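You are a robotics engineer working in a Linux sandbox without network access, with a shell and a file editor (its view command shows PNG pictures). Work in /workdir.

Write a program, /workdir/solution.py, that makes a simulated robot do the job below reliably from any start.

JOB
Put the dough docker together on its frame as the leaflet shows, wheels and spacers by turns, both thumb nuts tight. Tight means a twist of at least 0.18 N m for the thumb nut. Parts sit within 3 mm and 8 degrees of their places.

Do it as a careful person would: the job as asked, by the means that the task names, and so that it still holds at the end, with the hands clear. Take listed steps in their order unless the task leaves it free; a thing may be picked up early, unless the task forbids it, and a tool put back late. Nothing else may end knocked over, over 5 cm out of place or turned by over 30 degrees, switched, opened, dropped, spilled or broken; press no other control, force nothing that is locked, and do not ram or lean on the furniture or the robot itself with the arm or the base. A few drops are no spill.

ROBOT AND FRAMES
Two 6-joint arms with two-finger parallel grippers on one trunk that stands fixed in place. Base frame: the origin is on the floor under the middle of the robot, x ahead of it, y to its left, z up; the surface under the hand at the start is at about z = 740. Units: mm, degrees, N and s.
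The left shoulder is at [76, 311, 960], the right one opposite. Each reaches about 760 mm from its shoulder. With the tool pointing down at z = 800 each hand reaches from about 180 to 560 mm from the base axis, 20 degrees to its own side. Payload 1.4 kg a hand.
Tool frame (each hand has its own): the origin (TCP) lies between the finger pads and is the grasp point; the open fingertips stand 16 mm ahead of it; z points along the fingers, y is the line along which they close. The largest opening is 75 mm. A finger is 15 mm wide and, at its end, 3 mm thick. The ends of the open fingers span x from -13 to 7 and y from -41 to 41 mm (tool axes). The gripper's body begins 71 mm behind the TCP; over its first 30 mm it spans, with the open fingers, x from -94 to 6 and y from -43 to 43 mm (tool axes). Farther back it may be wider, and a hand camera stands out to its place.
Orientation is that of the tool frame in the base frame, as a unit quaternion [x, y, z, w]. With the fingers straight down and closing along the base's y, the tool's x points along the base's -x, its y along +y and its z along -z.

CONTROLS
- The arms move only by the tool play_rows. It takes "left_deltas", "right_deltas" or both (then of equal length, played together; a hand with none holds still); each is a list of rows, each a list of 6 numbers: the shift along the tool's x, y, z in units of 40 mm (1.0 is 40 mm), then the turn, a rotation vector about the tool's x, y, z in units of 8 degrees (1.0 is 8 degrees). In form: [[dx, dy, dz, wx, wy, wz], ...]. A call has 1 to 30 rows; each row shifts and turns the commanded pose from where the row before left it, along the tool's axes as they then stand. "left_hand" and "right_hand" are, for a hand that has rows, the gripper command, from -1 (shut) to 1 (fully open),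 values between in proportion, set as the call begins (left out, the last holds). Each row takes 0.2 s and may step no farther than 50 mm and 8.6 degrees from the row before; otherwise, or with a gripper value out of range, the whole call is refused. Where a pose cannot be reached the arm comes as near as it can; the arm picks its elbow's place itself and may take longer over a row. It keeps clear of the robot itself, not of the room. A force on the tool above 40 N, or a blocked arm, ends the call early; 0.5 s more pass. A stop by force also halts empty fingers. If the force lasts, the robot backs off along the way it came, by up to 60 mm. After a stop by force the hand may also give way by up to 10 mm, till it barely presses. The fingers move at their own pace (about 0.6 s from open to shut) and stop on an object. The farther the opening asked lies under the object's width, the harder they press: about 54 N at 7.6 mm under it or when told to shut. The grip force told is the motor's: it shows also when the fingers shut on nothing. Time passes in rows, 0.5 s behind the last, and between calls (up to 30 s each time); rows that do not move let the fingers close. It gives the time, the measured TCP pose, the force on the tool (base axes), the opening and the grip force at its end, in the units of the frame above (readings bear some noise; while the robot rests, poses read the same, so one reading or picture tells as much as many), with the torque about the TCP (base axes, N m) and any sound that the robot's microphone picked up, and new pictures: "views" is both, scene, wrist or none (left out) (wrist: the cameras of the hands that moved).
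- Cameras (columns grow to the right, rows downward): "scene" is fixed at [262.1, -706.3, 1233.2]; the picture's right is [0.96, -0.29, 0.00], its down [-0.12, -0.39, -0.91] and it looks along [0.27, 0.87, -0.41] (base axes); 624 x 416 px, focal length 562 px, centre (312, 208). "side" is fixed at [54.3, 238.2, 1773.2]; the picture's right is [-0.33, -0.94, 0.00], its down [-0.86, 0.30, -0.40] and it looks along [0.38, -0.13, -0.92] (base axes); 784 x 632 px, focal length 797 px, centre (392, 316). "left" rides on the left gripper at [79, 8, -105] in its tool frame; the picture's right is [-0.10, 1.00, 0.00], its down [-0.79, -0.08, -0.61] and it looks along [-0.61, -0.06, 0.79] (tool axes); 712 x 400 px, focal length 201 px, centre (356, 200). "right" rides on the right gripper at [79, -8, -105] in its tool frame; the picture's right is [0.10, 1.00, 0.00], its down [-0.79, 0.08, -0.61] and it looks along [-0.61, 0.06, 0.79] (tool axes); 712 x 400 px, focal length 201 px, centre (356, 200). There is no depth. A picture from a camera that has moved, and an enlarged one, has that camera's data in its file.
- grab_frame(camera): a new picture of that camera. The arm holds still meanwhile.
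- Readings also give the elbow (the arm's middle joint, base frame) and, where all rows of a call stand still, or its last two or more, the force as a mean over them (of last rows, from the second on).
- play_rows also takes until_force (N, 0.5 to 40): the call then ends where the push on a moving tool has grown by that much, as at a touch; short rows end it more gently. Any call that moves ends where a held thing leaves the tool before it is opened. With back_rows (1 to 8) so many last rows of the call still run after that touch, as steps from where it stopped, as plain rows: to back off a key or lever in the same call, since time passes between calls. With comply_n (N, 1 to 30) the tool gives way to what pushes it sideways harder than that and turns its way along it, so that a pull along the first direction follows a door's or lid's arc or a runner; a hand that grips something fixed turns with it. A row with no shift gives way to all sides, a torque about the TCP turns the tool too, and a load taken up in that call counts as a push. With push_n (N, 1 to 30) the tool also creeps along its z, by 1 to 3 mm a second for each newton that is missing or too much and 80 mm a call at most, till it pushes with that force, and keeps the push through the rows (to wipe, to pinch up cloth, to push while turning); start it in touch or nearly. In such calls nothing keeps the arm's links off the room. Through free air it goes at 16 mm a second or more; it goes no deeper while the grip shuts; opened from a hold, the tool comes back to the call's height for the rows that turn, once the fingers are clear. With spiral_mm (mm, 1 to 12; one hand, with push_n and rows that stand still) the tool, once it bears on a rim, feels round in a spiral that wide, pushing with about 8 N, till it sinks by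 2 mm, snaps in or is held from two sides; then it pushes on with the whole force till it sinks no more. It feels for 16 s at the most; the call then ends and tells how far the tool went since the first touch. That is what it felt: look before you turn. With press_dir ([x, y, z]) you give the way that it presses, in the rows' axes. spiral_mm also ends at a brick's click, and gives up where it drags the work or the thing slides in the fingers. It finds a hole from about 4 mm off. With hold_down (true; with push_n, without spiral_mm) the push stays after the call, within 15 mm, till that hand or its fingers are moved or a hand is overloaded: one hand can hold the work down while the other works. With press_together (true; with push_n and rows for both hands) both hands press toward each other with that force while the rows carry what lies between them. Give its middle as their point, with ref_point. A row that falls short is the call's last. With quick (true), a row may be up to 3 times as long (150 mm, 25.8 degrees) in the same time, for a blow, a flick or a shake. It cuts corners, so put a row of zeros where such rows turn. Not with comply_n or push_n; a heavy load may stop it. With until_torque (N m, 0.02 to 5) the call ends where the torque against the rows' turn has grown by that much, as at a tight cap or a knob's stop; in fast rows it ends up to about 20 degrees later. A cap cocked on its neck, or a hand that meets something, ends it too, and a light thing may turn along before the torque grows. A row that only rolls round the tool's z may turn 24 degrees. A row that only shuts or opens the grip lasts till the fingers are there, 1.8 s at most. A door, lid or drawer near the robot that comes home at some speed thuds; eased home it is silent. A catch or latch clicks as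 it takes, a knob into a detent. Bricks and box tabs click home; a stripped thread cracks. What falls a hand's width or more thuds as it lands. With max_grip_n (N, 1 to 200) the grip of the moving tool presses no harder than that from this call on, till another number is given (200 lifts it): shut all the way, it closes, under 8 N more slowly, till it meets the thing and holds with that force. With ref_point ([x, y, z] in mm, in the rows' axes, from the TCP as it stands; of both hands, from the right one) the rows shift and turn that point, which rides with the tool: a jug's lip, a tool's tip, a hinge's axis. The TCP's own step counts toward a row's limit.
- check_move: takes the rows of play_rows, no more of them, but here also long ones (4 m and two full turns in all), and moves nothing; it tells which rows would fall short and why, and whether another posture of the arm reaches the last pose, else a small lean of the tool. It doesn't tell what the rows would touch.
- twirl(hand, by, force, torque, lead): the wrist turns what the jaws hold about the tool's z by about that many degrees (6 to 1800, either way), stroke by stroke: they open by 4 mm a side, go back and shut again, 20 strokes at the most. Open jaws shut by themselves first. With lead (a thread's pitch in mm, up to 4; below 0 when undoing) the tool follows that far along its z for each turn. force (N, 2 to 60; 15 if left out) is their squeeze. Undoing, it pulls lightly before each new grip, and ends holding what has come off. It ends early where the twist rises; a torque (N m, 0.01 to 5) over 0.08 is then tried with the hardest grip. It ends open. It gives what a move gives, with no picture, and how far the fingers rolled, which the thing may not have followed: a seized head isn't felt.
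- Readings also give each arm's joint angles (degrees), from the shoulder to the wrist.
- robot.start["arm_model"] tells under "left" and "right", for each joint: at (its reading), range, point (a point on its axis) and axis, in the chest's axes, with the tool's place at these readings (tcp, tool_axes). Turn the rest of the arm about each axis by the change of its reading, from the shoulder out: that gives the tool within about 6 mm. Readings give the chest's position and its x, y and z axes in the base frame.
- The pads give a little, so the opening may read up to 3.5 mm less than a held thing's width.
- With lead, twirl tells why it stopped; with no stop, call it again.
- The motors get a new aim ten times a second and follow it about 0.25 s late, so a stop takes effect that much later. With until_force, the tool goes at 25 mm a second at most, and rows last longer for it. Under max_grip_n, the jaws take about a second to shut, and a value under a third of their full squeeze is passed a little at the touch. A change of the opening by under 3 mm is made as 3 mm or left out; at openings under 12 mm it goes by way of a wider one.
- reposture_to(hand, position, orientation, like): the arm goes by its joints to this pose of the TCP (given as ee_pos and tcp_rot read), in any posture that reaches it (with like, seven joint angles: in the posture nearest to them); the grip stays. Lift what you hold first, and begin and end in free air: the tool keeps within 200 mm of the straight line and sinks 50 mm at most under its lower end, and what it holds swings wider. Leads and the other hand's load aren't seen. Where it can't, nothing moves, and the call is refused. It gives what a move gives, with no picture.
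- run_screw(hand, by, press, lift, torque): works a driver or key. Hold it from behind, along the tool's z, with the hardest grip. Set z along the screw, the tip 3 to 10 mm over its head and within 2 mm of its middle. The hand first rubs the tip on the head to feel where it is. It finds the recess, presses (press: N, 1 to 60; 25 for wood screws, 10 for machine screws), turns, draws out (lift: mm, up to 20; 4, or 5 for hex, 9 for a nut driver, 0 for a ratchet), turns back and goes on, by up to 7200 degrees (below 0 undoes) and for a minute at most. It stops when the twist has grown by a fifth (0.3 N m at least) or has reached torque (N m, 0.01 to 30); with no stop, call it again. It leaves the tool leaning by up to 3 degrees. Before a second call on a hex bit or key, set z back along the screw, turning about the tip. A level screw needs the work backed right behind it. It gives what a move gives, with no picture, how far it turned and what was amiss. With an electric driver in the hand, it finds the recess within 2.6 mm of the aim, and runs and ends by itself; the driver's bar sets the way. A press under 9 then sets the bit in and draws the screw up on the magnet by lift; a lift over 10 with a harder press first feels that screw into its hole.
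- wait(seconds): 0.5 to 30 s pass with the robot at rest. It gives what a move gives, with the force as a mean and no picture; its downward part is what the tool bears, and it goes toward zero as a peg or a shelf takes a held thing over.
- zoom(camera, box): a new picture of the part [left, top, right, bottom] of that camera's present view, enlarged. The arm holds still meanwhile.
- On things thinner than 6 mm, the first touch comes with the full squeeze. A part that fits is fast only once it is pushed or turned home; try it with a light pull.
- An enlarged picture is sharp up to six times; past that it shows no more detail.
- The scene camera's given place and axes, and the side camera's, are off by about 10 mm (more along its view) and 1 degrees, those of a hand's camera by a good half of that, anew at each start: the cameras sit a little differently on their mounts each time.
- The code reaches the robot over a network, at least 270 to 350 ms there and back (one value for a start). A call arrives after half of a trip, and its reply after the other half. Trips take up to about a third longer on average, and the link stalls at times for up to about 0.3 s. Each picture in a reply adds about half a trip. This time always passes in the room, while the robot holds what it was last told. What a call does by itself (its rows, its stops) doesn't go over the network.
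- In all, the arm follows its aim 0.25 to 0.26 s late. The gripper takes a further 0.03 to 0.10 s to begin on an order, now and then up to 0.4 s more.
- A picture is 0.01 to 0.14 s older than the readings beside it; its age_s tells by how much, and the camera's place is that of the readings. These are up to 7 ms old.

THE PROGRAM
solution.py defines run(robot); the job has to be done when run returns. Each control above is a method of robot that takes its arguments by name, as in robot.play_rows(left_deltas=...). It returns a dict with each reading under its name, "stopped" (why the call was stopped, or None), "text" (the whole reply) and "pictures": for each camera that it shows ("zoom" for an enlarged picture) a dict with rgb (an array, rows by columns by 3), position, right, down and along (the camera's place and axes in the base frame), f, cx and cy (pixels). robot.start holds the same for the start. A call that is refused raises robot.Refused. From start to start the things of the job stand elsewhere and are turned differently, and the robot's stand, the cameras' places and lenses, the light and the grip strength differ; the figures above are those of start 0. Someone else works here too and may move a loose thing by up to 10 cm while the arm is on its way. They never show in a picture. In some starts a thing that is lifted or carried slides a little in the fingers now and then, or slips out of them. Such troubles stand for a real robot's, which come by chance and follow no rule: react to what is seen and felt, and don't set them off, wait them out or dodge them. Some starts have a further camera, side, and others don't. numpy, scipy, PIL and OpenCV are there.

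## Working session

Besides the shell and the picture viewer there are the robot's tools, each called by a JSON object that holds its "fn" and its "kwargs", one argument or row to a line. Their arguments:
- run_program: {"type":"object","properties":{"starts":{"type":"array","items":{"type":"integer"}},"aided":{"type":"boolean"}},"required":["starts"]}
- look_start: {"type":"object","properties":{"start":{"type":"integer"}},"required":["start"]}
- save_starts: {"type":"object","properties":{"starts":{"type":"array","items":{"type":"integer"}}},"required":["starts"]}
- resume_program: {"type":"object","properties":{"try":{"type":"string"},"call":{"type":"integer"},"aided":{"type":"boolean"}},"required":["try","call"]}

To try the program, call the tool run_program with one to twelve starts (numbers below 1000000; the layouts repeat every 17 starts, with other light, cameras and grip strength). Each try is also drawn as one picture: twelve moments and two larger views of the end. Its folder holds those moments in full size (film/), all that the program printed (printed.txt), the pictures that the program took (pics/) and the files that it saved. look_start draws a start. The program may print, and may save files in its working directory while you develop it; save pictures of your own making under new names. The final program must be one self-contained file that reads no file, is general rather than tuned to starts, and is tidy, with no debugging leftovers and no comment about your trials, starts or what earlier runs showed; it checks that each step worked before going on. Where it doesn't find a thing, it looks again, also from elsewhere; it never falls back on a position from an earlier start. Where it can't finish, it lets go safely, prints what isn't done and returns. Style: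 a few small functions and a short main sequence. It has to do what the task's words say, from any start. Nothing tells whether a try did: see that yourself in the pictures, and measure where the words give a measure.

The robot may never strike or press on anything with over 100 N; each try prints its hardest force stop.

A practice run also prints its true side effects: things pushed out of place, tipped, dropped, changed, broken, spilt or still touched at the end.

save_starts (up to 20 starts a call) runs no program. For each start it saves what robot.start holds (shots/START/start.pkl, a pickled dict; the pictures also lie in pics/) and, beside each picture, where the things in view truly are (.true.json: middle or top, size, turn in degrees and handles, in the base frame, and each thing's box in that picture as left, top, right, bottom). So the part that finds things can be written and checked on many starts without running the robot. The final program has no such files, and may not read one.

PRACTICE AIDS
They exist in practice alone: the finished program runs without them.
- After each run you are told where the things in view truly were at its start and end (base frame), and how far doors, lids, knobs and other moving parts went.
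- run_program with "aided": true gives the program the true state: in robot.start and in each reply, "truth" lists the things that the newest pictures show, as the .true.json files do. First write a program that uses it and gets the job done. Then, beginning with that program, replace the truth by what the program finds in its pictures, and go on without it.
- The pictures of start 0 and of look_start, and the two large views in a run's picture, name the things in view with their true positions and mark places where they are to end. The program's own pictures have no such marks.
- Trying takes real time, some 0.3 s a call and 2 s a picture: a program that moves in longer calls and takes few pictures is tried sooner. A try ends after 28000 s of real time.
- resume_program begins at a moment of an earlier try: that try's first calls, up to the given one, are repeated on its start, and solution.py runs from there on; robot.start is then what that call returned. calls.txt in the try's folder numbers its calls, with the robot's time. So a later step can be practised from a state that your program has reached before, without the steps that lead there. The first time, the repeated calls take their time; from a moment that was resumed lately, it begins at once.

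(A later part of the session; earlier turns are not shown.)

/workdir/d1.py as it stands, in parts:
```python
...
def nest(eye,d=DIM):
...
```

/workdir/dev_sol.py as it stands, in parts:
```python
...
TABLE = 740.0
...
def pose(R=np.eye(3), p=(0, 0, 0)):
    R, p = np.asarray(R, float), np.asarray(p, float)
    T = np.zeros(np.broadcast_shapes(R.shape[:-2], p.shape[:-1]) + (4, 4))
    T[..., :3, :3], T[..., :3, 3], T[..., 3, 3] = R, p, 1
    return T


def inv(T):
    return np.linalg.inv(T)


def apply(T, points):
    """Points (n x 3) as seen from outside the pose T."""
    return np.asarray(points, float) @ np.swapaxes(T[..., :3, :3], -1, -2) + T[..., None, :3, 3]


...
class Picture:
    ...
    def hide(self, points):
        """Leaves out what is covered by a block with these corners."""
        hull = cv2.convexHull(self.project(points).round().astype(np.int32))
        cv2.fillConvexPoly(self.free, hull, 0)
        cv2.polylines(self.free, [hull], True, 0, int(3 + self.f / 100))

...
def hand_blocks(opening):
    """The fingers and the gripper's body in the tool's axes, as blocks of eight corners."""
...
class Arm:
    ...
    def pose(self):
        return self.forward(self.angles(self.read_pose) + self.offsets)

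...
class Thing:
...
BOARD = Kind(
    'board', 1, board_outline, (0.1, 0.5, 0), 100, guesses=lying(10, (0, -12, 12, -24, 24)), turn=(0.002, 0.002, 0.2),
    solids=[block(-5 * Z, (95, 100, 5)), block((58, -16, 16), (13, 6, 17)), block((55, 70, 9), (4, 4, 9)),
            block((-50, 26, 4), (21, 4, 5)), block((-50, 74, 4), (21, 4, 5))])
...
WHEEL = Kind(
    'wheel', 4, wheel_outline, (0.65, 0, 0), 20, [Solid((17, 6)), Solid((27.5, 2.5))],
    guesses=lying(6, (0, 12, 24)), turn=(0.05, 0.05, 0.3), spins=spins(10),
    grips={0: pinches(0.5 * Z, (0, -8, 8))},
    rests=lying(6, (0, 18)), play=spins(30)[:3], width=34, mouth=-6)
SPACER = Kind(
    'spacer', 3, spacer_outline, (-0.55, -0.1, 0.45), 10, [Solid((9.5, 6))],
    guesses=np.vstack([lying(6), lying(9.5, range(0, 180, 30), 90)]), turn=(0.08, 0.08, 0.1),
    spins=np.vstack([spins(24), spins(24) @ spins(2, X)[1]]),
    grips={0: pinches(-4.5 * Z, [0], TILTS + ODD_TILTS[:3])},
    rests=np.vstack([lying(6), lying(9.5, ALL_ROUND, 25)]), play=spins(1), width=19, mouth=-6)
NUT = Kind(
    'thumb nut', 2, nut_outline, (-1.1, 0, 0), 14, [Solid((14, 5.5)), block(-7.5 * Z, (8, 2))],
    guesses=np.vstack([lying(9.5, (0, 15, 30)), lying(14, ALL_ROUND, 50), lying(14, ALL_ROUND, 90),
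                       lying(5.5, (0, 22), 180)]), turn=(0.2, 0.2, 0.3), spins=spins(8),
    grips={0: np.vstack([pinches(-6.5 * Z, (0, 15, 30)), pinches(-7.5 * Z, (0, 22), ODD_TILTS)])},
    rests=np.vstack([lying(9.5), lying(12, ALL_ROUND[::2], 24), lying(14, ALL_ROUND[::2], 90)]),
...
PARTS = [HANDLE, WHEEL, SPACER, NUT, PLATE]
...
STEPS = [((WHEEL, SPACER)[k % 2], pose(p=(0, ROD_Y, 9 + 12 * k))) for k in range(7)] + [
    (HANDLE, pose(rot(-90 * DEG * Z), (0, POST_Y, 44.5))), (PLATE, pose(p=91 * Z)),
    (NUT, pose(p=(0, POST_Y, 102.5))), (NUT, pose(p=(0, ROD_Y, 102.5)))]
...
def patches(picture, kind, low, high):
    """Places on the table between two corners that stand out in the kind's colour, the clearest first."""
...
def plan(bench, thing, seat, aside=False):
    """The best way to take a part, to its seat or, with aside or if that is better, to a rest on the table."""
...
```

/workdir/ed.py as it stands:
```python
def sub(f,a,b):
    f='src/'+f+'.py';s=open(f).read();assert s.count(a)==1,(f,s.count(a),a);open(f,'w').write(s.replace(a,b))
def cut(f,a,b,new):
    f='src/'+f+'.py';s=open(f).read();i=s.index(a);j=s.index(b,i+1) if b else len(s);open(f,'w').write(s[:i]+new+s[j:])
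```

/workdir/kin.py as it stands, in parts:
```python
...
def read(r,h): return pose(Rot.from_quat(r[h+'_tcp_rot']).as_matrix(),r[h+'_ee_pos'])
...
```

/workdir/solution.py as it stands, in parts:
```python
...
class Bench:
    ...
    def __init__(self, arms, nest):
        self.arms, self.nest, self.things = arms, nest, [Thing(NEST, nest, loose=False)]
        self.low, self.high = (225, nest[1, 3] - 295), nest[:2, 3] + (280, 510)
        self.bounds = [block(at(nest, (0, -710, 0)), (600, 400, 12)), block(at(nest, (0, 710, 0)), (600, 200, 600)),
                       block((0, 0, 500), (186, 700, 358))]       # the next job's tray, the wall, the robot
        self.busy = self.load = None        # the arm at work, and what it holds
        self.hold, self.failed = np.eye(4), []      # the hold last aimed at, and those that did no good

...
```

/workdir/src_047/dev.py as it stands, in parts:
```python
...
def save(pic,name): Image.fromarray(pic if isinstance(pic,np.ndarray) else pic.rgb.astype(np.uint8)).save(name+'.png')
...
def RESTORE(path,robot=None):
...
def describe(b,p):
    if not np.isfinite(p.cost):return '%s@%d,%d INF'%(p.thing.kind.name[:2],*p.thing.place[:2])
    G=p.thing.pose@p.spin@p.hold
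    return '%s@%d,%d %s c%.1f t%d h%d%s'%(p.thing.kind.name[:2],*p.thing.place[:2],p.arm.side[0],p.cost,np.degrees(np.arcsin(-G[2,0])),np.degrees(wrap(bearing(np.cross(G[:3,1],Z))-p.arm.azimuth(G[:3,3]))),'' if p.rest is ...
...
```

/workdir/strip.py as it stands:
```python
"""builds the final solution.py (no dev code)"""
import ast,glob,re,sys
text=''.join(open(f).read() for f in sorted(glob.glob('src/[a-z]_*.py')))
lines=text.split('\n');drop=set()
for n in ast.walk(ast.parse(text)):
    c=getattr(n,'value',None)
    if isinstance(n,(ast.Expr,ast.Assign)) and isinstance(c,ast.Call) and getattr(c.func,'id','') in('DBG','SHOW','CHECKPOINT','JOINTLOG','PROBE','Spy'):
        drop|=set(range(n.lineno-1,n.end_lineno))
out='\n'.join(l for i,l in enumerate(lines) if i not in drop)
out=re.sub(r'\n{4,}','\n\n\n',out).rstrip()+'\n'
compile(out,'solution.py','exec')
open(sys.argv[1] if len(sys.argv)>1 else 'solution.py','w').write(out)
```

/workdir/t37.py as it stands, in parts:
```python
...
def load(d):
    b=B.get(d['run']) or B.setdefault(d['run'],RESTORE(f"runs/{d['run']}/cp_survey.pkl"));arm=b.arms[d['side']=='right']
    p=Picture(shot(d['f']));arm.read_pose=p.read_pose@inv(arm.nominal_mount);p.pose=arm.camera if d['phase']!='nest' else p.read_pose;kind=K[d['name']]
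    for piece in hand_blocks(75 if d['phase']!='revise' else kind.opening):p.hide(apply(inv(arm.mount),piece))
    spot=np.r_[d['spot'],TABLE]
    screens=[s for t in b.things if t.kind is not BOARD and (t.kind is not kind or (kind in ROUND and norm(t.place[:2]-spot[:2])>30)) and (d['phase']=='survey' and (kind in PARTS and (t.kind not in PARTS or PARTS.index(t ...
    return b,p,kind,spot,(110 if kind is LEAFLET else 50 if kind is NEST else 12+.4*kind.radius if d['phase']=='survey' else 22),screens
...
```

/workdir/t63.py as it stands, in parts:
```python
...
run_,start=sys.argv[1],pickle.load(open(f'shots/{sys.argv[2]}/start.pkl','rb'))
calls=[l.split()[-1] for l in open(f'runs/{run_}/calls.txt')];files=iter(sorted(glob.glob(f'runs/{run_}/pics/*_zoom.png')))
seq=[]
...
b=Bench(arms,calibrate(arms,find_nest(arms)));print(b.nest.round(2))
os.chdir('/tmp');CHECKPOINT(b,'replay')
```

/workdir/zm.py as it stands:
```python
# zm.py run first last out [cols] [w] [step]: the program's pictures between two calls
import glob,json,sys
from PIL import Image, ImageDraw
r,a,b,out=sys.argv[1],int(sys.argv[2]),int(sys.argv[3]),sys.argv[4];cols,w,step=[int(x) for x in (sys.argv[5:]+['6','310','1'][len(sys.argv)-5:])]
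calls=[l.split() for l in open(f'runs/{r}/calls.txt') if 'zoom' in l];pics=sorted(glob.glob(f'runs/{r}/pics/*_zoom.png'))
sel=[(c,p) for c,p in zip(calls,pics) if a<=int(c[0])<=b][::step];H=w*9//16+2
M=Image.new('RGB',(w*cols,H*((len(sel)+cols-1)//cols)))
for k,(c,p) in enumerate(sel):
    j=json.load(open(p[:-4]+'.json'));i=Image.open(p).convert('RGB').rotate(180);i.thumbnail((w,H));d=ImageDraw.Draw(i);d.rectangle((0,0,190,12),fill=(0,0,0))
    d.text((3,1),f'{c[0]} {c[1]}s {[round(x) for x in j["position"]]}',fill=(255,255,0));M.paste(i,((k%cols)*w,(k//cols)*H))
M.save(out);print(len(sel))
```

```bash
cd /workdir; python3 - <<'E'
import glob,json,numpy as np
from PIL import Image, ImageDraw
r='047_start103'
calls=[l.split() for l in open(f'runs/{r}/calls.txt') if 'zoom' in l];pics=sorted(glob.glob(f'runs/{r}/pics/*_zoom.png'),key=lambda p:int(p.split('/')[-1].split('_')[0]))
print(len(calls),len(pics))
P=np.array([223,-95,746.]);sel=[]
for p in pics:
    j=json.load(open(p[:-4]+'.json'));d=P-j['position'];z=d@j['along']
    if z<=0:continue
    u,v=j['cx']+j['f']*(d@j['right'])/z,j['cy']+j['f']*(d@j['down'])/z
    if 0<u<712 and 0<v<400: sel.append((p,u,v,j))
print(len(sel))
seen=[];out=[]
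for p,u,v,j in sel:
    key=tuple(np.round(np.array(j['position'])/25))+(round(j['f']/30),)
    if key in seen:continue
    seen.append(key);out.append((p,u,v,j));print(p.split('/')[-1],round(u),round(v),j['position'],j['f'])
out=out[-9:]
M=Image.new('RGB',(1602,903))
for k,(p,u,v,j) in enumerate(out):
    i=Image.open(p).convert('RGB');d=ImageDraw.Draw(i);d.ellipse((u-22,v-22,u+22,v+22),outline=(255,0,255),width=2);i=i.rotate(180).resize((534,300));ImageDraw.Draw(i).text((3,1),p.split('/')[-1],fill=(255,255,0));M.paste(i,((k%3)*534,(k//3)*301))
M.save('/tmp/a.png')
E
```

```text
834 834
151
005_zoom.png 190 85 [187.4, 248.6, 1108.6] 201.1
053_zoom.png 192 73 [187.6, 247.8, 1105.9] 201.1
064_zoom.png 34 15 [187.7, 247.8, 1106.0] 1205.9
086_zoom.png 334 338 [424.1, 178.6, 831.2] 492.2
332_zoom.png 177 117 [210.0, 276.2, 1134.2] 201.1
340_zoom.png 452 76 [211.9, -272.1, 1133.7] 201.1
442_zoom.png 451 79 [212.9, -271.8, 1135.9] 201.1
917_zoom.png 179 116 [208.7, 274.4, 1138.3] 201.1
926_zoom.png 451 76 [211.8, -272.4, 1137.6] 201.1
1544_zoom.png 453 76 [212.6, -274.0, 1138.1] 201.1
```

View /tmp/a.png

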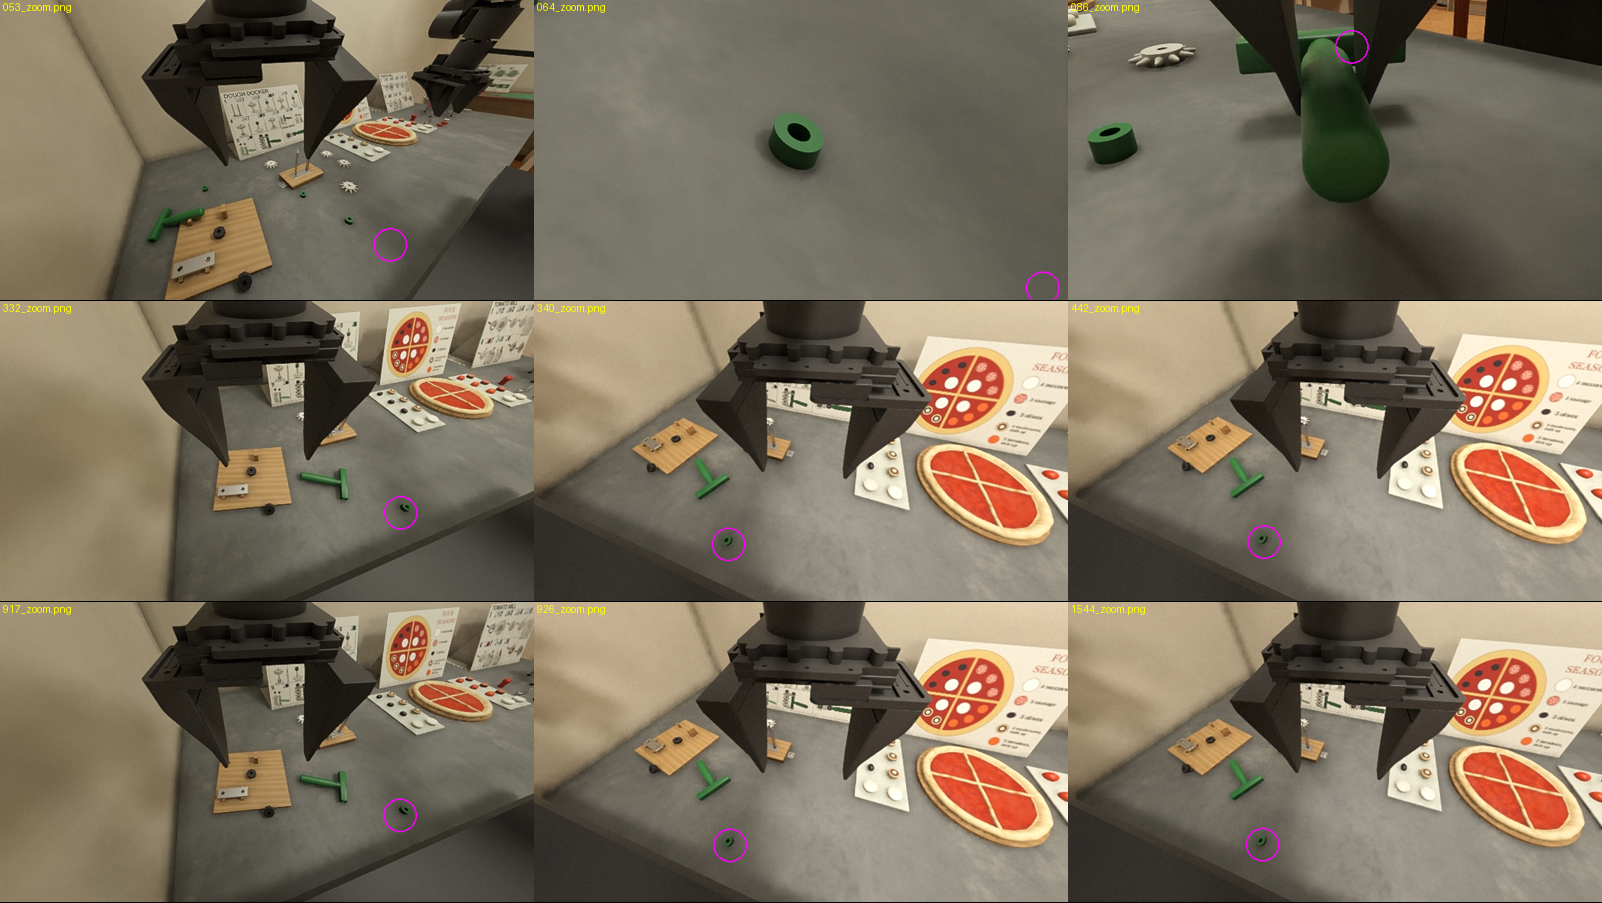

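View /workdir/runs/047_start103/film.png

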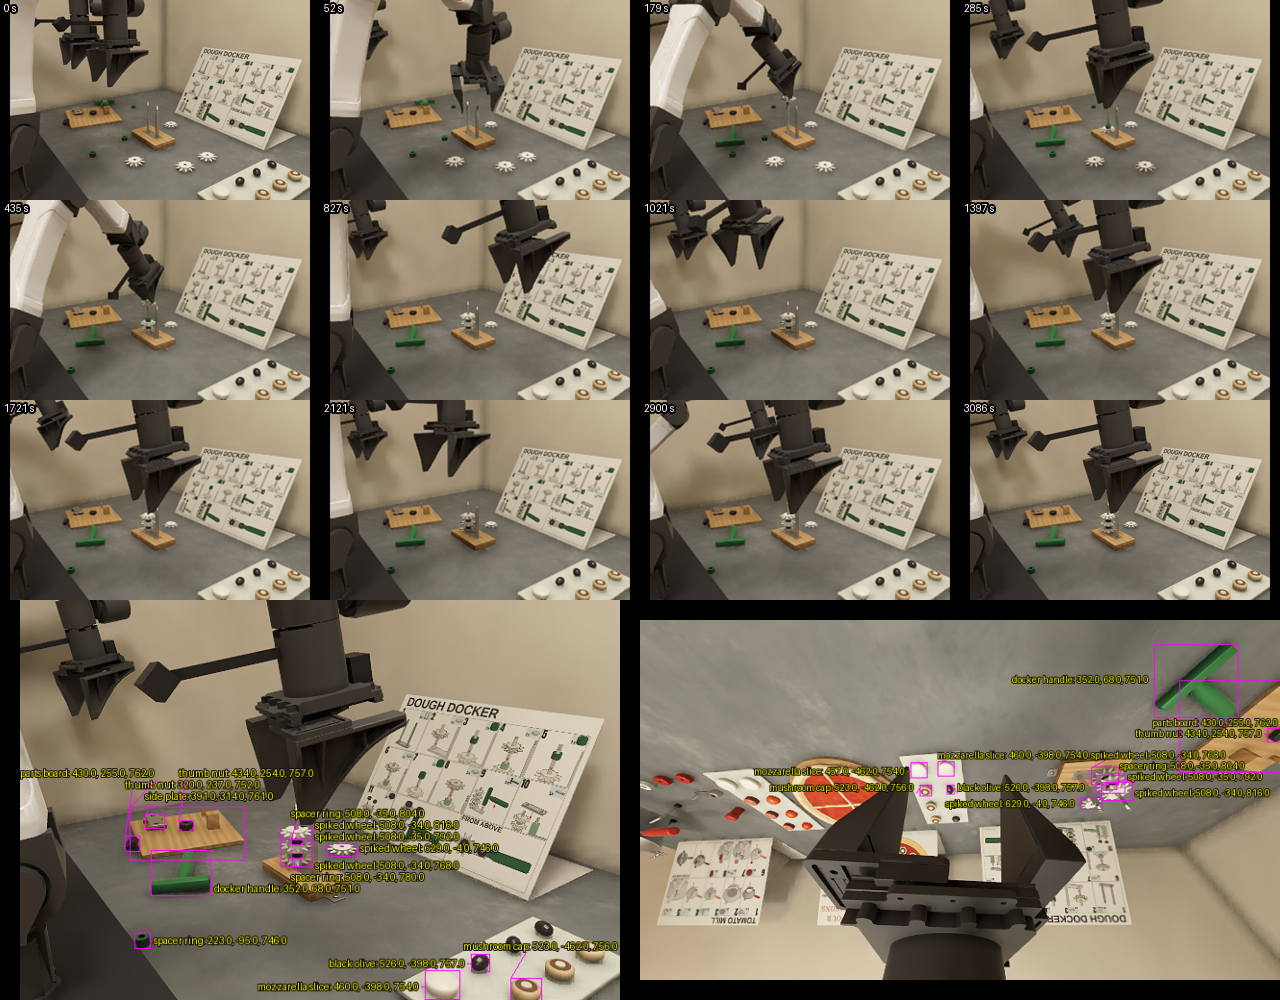

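```bash
cd /workdir && cat src/[a-c]_*.py src/dev.py src/[d-y]_*.py src/z_run.py > dev_sol.py && cat > t70.py <<'E'
exec(open('/workdir/dev_sol.py').read())
def DBG(*a):pass
b=RESTORE('/workdir/cp_99.pkl')
for kind,seat,z in ((SPACER,STEPS[5][1],6),(WHEEL,STEPS[2][1],6),(NUT,STEPS[9][1],9.5)):
  for x,y in ((223,-95),(240,-95),(205,-95),(223,0),(223,100),(223,-230),(223,230)):
    t=Thing(kind,pose(p=(x,y,TABLE+z)));b.things=b.things[:1]+[t]
    t0=time.time();p=plan(b,t,seat);print(describe(b,p),'%.1fs'%(time.time()-t0))
E
python3 t70.py
```

```text
sp@223,-95 l c2.8 t46 h-83 0.2s
sp@240,-95 l c2.1 t38 h-24 0.2s
sp@205,-95 l c6.9 t-28 h99 ->380,112 y0 T0 10.9s
sp@223,0 r c3.3 t47 h89 0.1s
sp@223,100 r c2.7 t47 h82 0.1s
sp@223,-230 r c6.9 t-28 h-52 ->340,-7 y0 T0 10.9s
sp@223,230 l c6.8 t-28 h52 ->380,112 y0 T0 10.9s
wh@223,-95 l c2.5 t46 h-85 0.2s
wh@240,-95 l c1.7 t43 h-79 0.3s
wh@205,-95 INF 0.2s
wh@223,0 r c3.5 t47 h91 0.2s
wh@223,100 r c2.4 t47 h84 0.2s
wh@223,-230 r c5.2 t-28 h-58 ->340,-107 y18 T0 2.8s
wh@223,230 l c5.2 t-27 h50 ->380,112 y0 T0 2.8s
th@223,-95 l c2.7 t47 h-83 0.2s
th@240,-95 l c2.0 t43 h-70 0.3s
th@205,-95 l c5.9 t-28 h84 ->380,112 y0 T0 7.5s
th@223,0 r c3.2 t47 h89 0.2s
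th@223,100 r c2.5 t47 h82 0.2s
th@223,-230 r c5.9 t-28 h-52 ->380,-207 y0 T0 7.5s
th@223,230 l c5.8 t-28 h37 ->380,112 y0 T0 7.5s
```

{"fn": "save_starts", "kwargs": {
  "starts": [103,104,105,106,107,108,109,110,112,113,114,116]
}}

```text
shots/103: start.pkl, pics/000_scene.true.json, pics/000_right.true.json, pics/000_left.true.json, pics/000_side.true.json
shots/104: start.pkl, pics/000_scene.true.json, pics/000_right.true.json, pics/000_left.true.json, pics/000_side.true.json
shots/105: start.pkl, pics/000_scene.true.json, pics/000_right.true.json, pics/000_left.true.json, pics/000_side.true.json
shots/106: start.pkl, pics/000_scene.true.json, pics/000_right.true.json, pics/000_left.true.json, pics/000_side.true.json
shots/107: start.pkl, pics/000_scene.true.json, pics/000_right.true.json, pics/000_left.true.json, pics/000_side.true.json
shots/108: start.pkl, pics/000_scene.true.json, pics/000_right.true.json, pics/000_left.true.json, pics/000_side.true.json
shots/109: start.pkl, pics/000_scene.true.json, pics/000_right.true.json, pics/000_left.true.json, pics/000_side.true.json
shots/110: start.pkl, pics/000_scene.true.json, pics/000_right.true.json, pics/000_left.true.json, pics/000_side.true.json
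shots/112: start.pkl, pics/000_scene.true.json, pics/000_right.true.json, pics/000_left.true.json, pics/000_side.true.json
shots/113: start.pkl, pics/000_scene.true.json, pics/000_right.true.json, pics/000_left.true.json, pics/000_side.true.json
shots/114: start.pkl, pics/000_scene.true.json, pics/000_right.true.json, pics/000_left.true.json, pics/000_side.true.json
shots/116: start.pkl, pics/000_scene.true.json, pics/000_right.true.json, pics/000_left.true.json, pics/000_side.true.json
```

```bash
cd /workdir && sed -i "s#files=iter(sorted(glob.glob(f'runs/{run_}/pics/\*_zoom.png')))#files=iter(sorted(glob.glob(f'runs/{run_}/pics/*_zoom.png'),key=lambda p:int(p.split('/')[-1].split('_')[0])))#; s#CHECKPOINT(b,'replay')#CHECKPOINT(b,'r'+sys.argv[2])#" t63.py && time (echo 103 104 105 106 107 108 109 110 112 113 114 116 | tr ' ' '\n' | xargs -P2 -I{} sh -c 'python3 t63.py 047_start{} {} > /tmp/c{}.txt 2>&1'); ls /tmp/cp_r1*; cat > t71.py <<'E'
import glob,json,sys
exec(open('/workdir/dev_sol.py').read())
def DBG(*a):pass
def SHOW(*a):pass
LOW=float(sys.argv[1])
for s in sys.argv[2:]:
    b=RESTORE(f'/tmp/cp_r{s}.pkl');pics=sorted(glob.glob(f'runs/047_start{s}/pics/*_zoom.png'),key=lambda p:int(p.split('/')[-1].split('_')[0]))
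    n=0;last=None;ch=[]
    for f in pics:
        j=json.load(open(f[:-4]+'.json'));k=int(f.split('/')[-1].split('_')[0])
        if k<40 or j['f']>215 or j['position'][2]<1050:continue
        if last is not None and norm(np.subtract(j['position'],last))<5:continue
        last=j['position'];n+=1
        if n>14:break
        j['rgb']=np.array(Image.open(f).convert('RGB'));p=Picture(j);arm=b.arms[0 if j['position'][1]>0 else 1]
        arm.read_pose=p.read_pose@inv(arm.nominal_mount);p.pose=arm.camera
        for piece in hand_blocks(75):p.hide(apply(inv(arm.mount),piece))
        for kind in [BOARD]+PARTS:
            old=patches(p,kind,b.low,b.high)[:kind.count+2];new=patches(p,kind,(LOW,b.low[1]),b.high)[:kind.count+2]
            far=lambda A,B:[(i,*map(int,a[:2])) for i,a in enumerate(A) if all(norm(a-c)>15 for c in B)]
            if far(old,new) or far(new,old):ch.append(f'  {k} {kind.name} lost {far(old,new)} gained {far(new,old)}')
    print(s,n,'views');print('\n'.join(ch))
E
(python3 t71.py 192 103 104 105 106 > /tmp/o1.txt & python3 t71.py 192 107 108 109 110 112 113 114 116 > /tmp/o2.txt; wait); cat /tmp/o1.txt /tmp/o2.txt
```

```text
/tmp/cp_r103.pkl
/tmp/cp_r104.pkl
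/tmp/cp_r105.pkl
/tmp/cp_r106.pkl
/tmp/cp_r107.pkl
/tmp/cp_r108.pkl
/tmp/cp_r109.pkl
/tmp/cp_r110.pkl
/tmp/cp_r112.pkl
/tmp/cp_r113.pkl
/tmp/cp_r114.pkl
/tmp/cp_r116.pkl
103 15 views
  332 spacer lost [] gained [(2, 213, -89)]
  335 spacer lost [] gained [(1, 222, -95)]
  335 thumb nut lost [(3, 447, -23)] gained []
  340 spacer lost [(4, 348, 63)] gained [(2, 216, -101)]
  347 handle lost [] gained [(1, 216, -92)]
  347 spacer lost [] gained [(1, 219, -98)]
  354 wheel lost [(5, 744, -308)] gained [(5, 735, -5)]
  360 spacer lost [] gained [(1, 216, -92)]
104 1 views

105 3 views

106 3 views

107 2 views
  52 side plate lost [(2, 720, -226)] gained [(2, 546, 127)]
108 2 views

109 4 views

110 1 views

112 1 views

113 6 views
  434 thumb nut lost [(2, 540, 396)] gained [(3, 498, 180)]
114 3 views
  79 handle lost [] gained [(1, 234, 254)]
  79 thumb nut lost [] gained [(2, 228, 275)]
116 4 views

real	0m25.032s
user	0m44.412s
sys	0m2.645s
```

```bash
cd /workdir && python3 - <<'E'
from ed import *
sub('g_see','(225, nest[1, 3] - 295)','(192, nest[1, 3] - 295)')
E
python3 strip.py && python3 lint.py | tail -2; diff sol_047.py solution.py; cp solution.py sol_048.py; sed -i "s#pics=sorted(glob.glob(f'runs/{r}/pics/\*_zoom.png'))#pics=sorted(glob.glob(f'runs/{r}/pics/*_zoom.png'),key=lambda p:int(p.split('/')[-1].split('_')[0]))#" zm.py; grep -v "play_rows$\|zoom$" runs/047_start106/calls.txt | head; python3 zm.py 047_start106 60 470 /tmp/a.png 10 200 2
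```

```text
unused globals ['run']
long lines []
1060c1060
<         self.low, self.high = (225, nest[1, 3] - 295), nest[:2, 3] + (280, 510)
---
>         self.low, self.high = (192, nest[1, 3] - 295), nest[:2, 3] + (280, 510)
80
```

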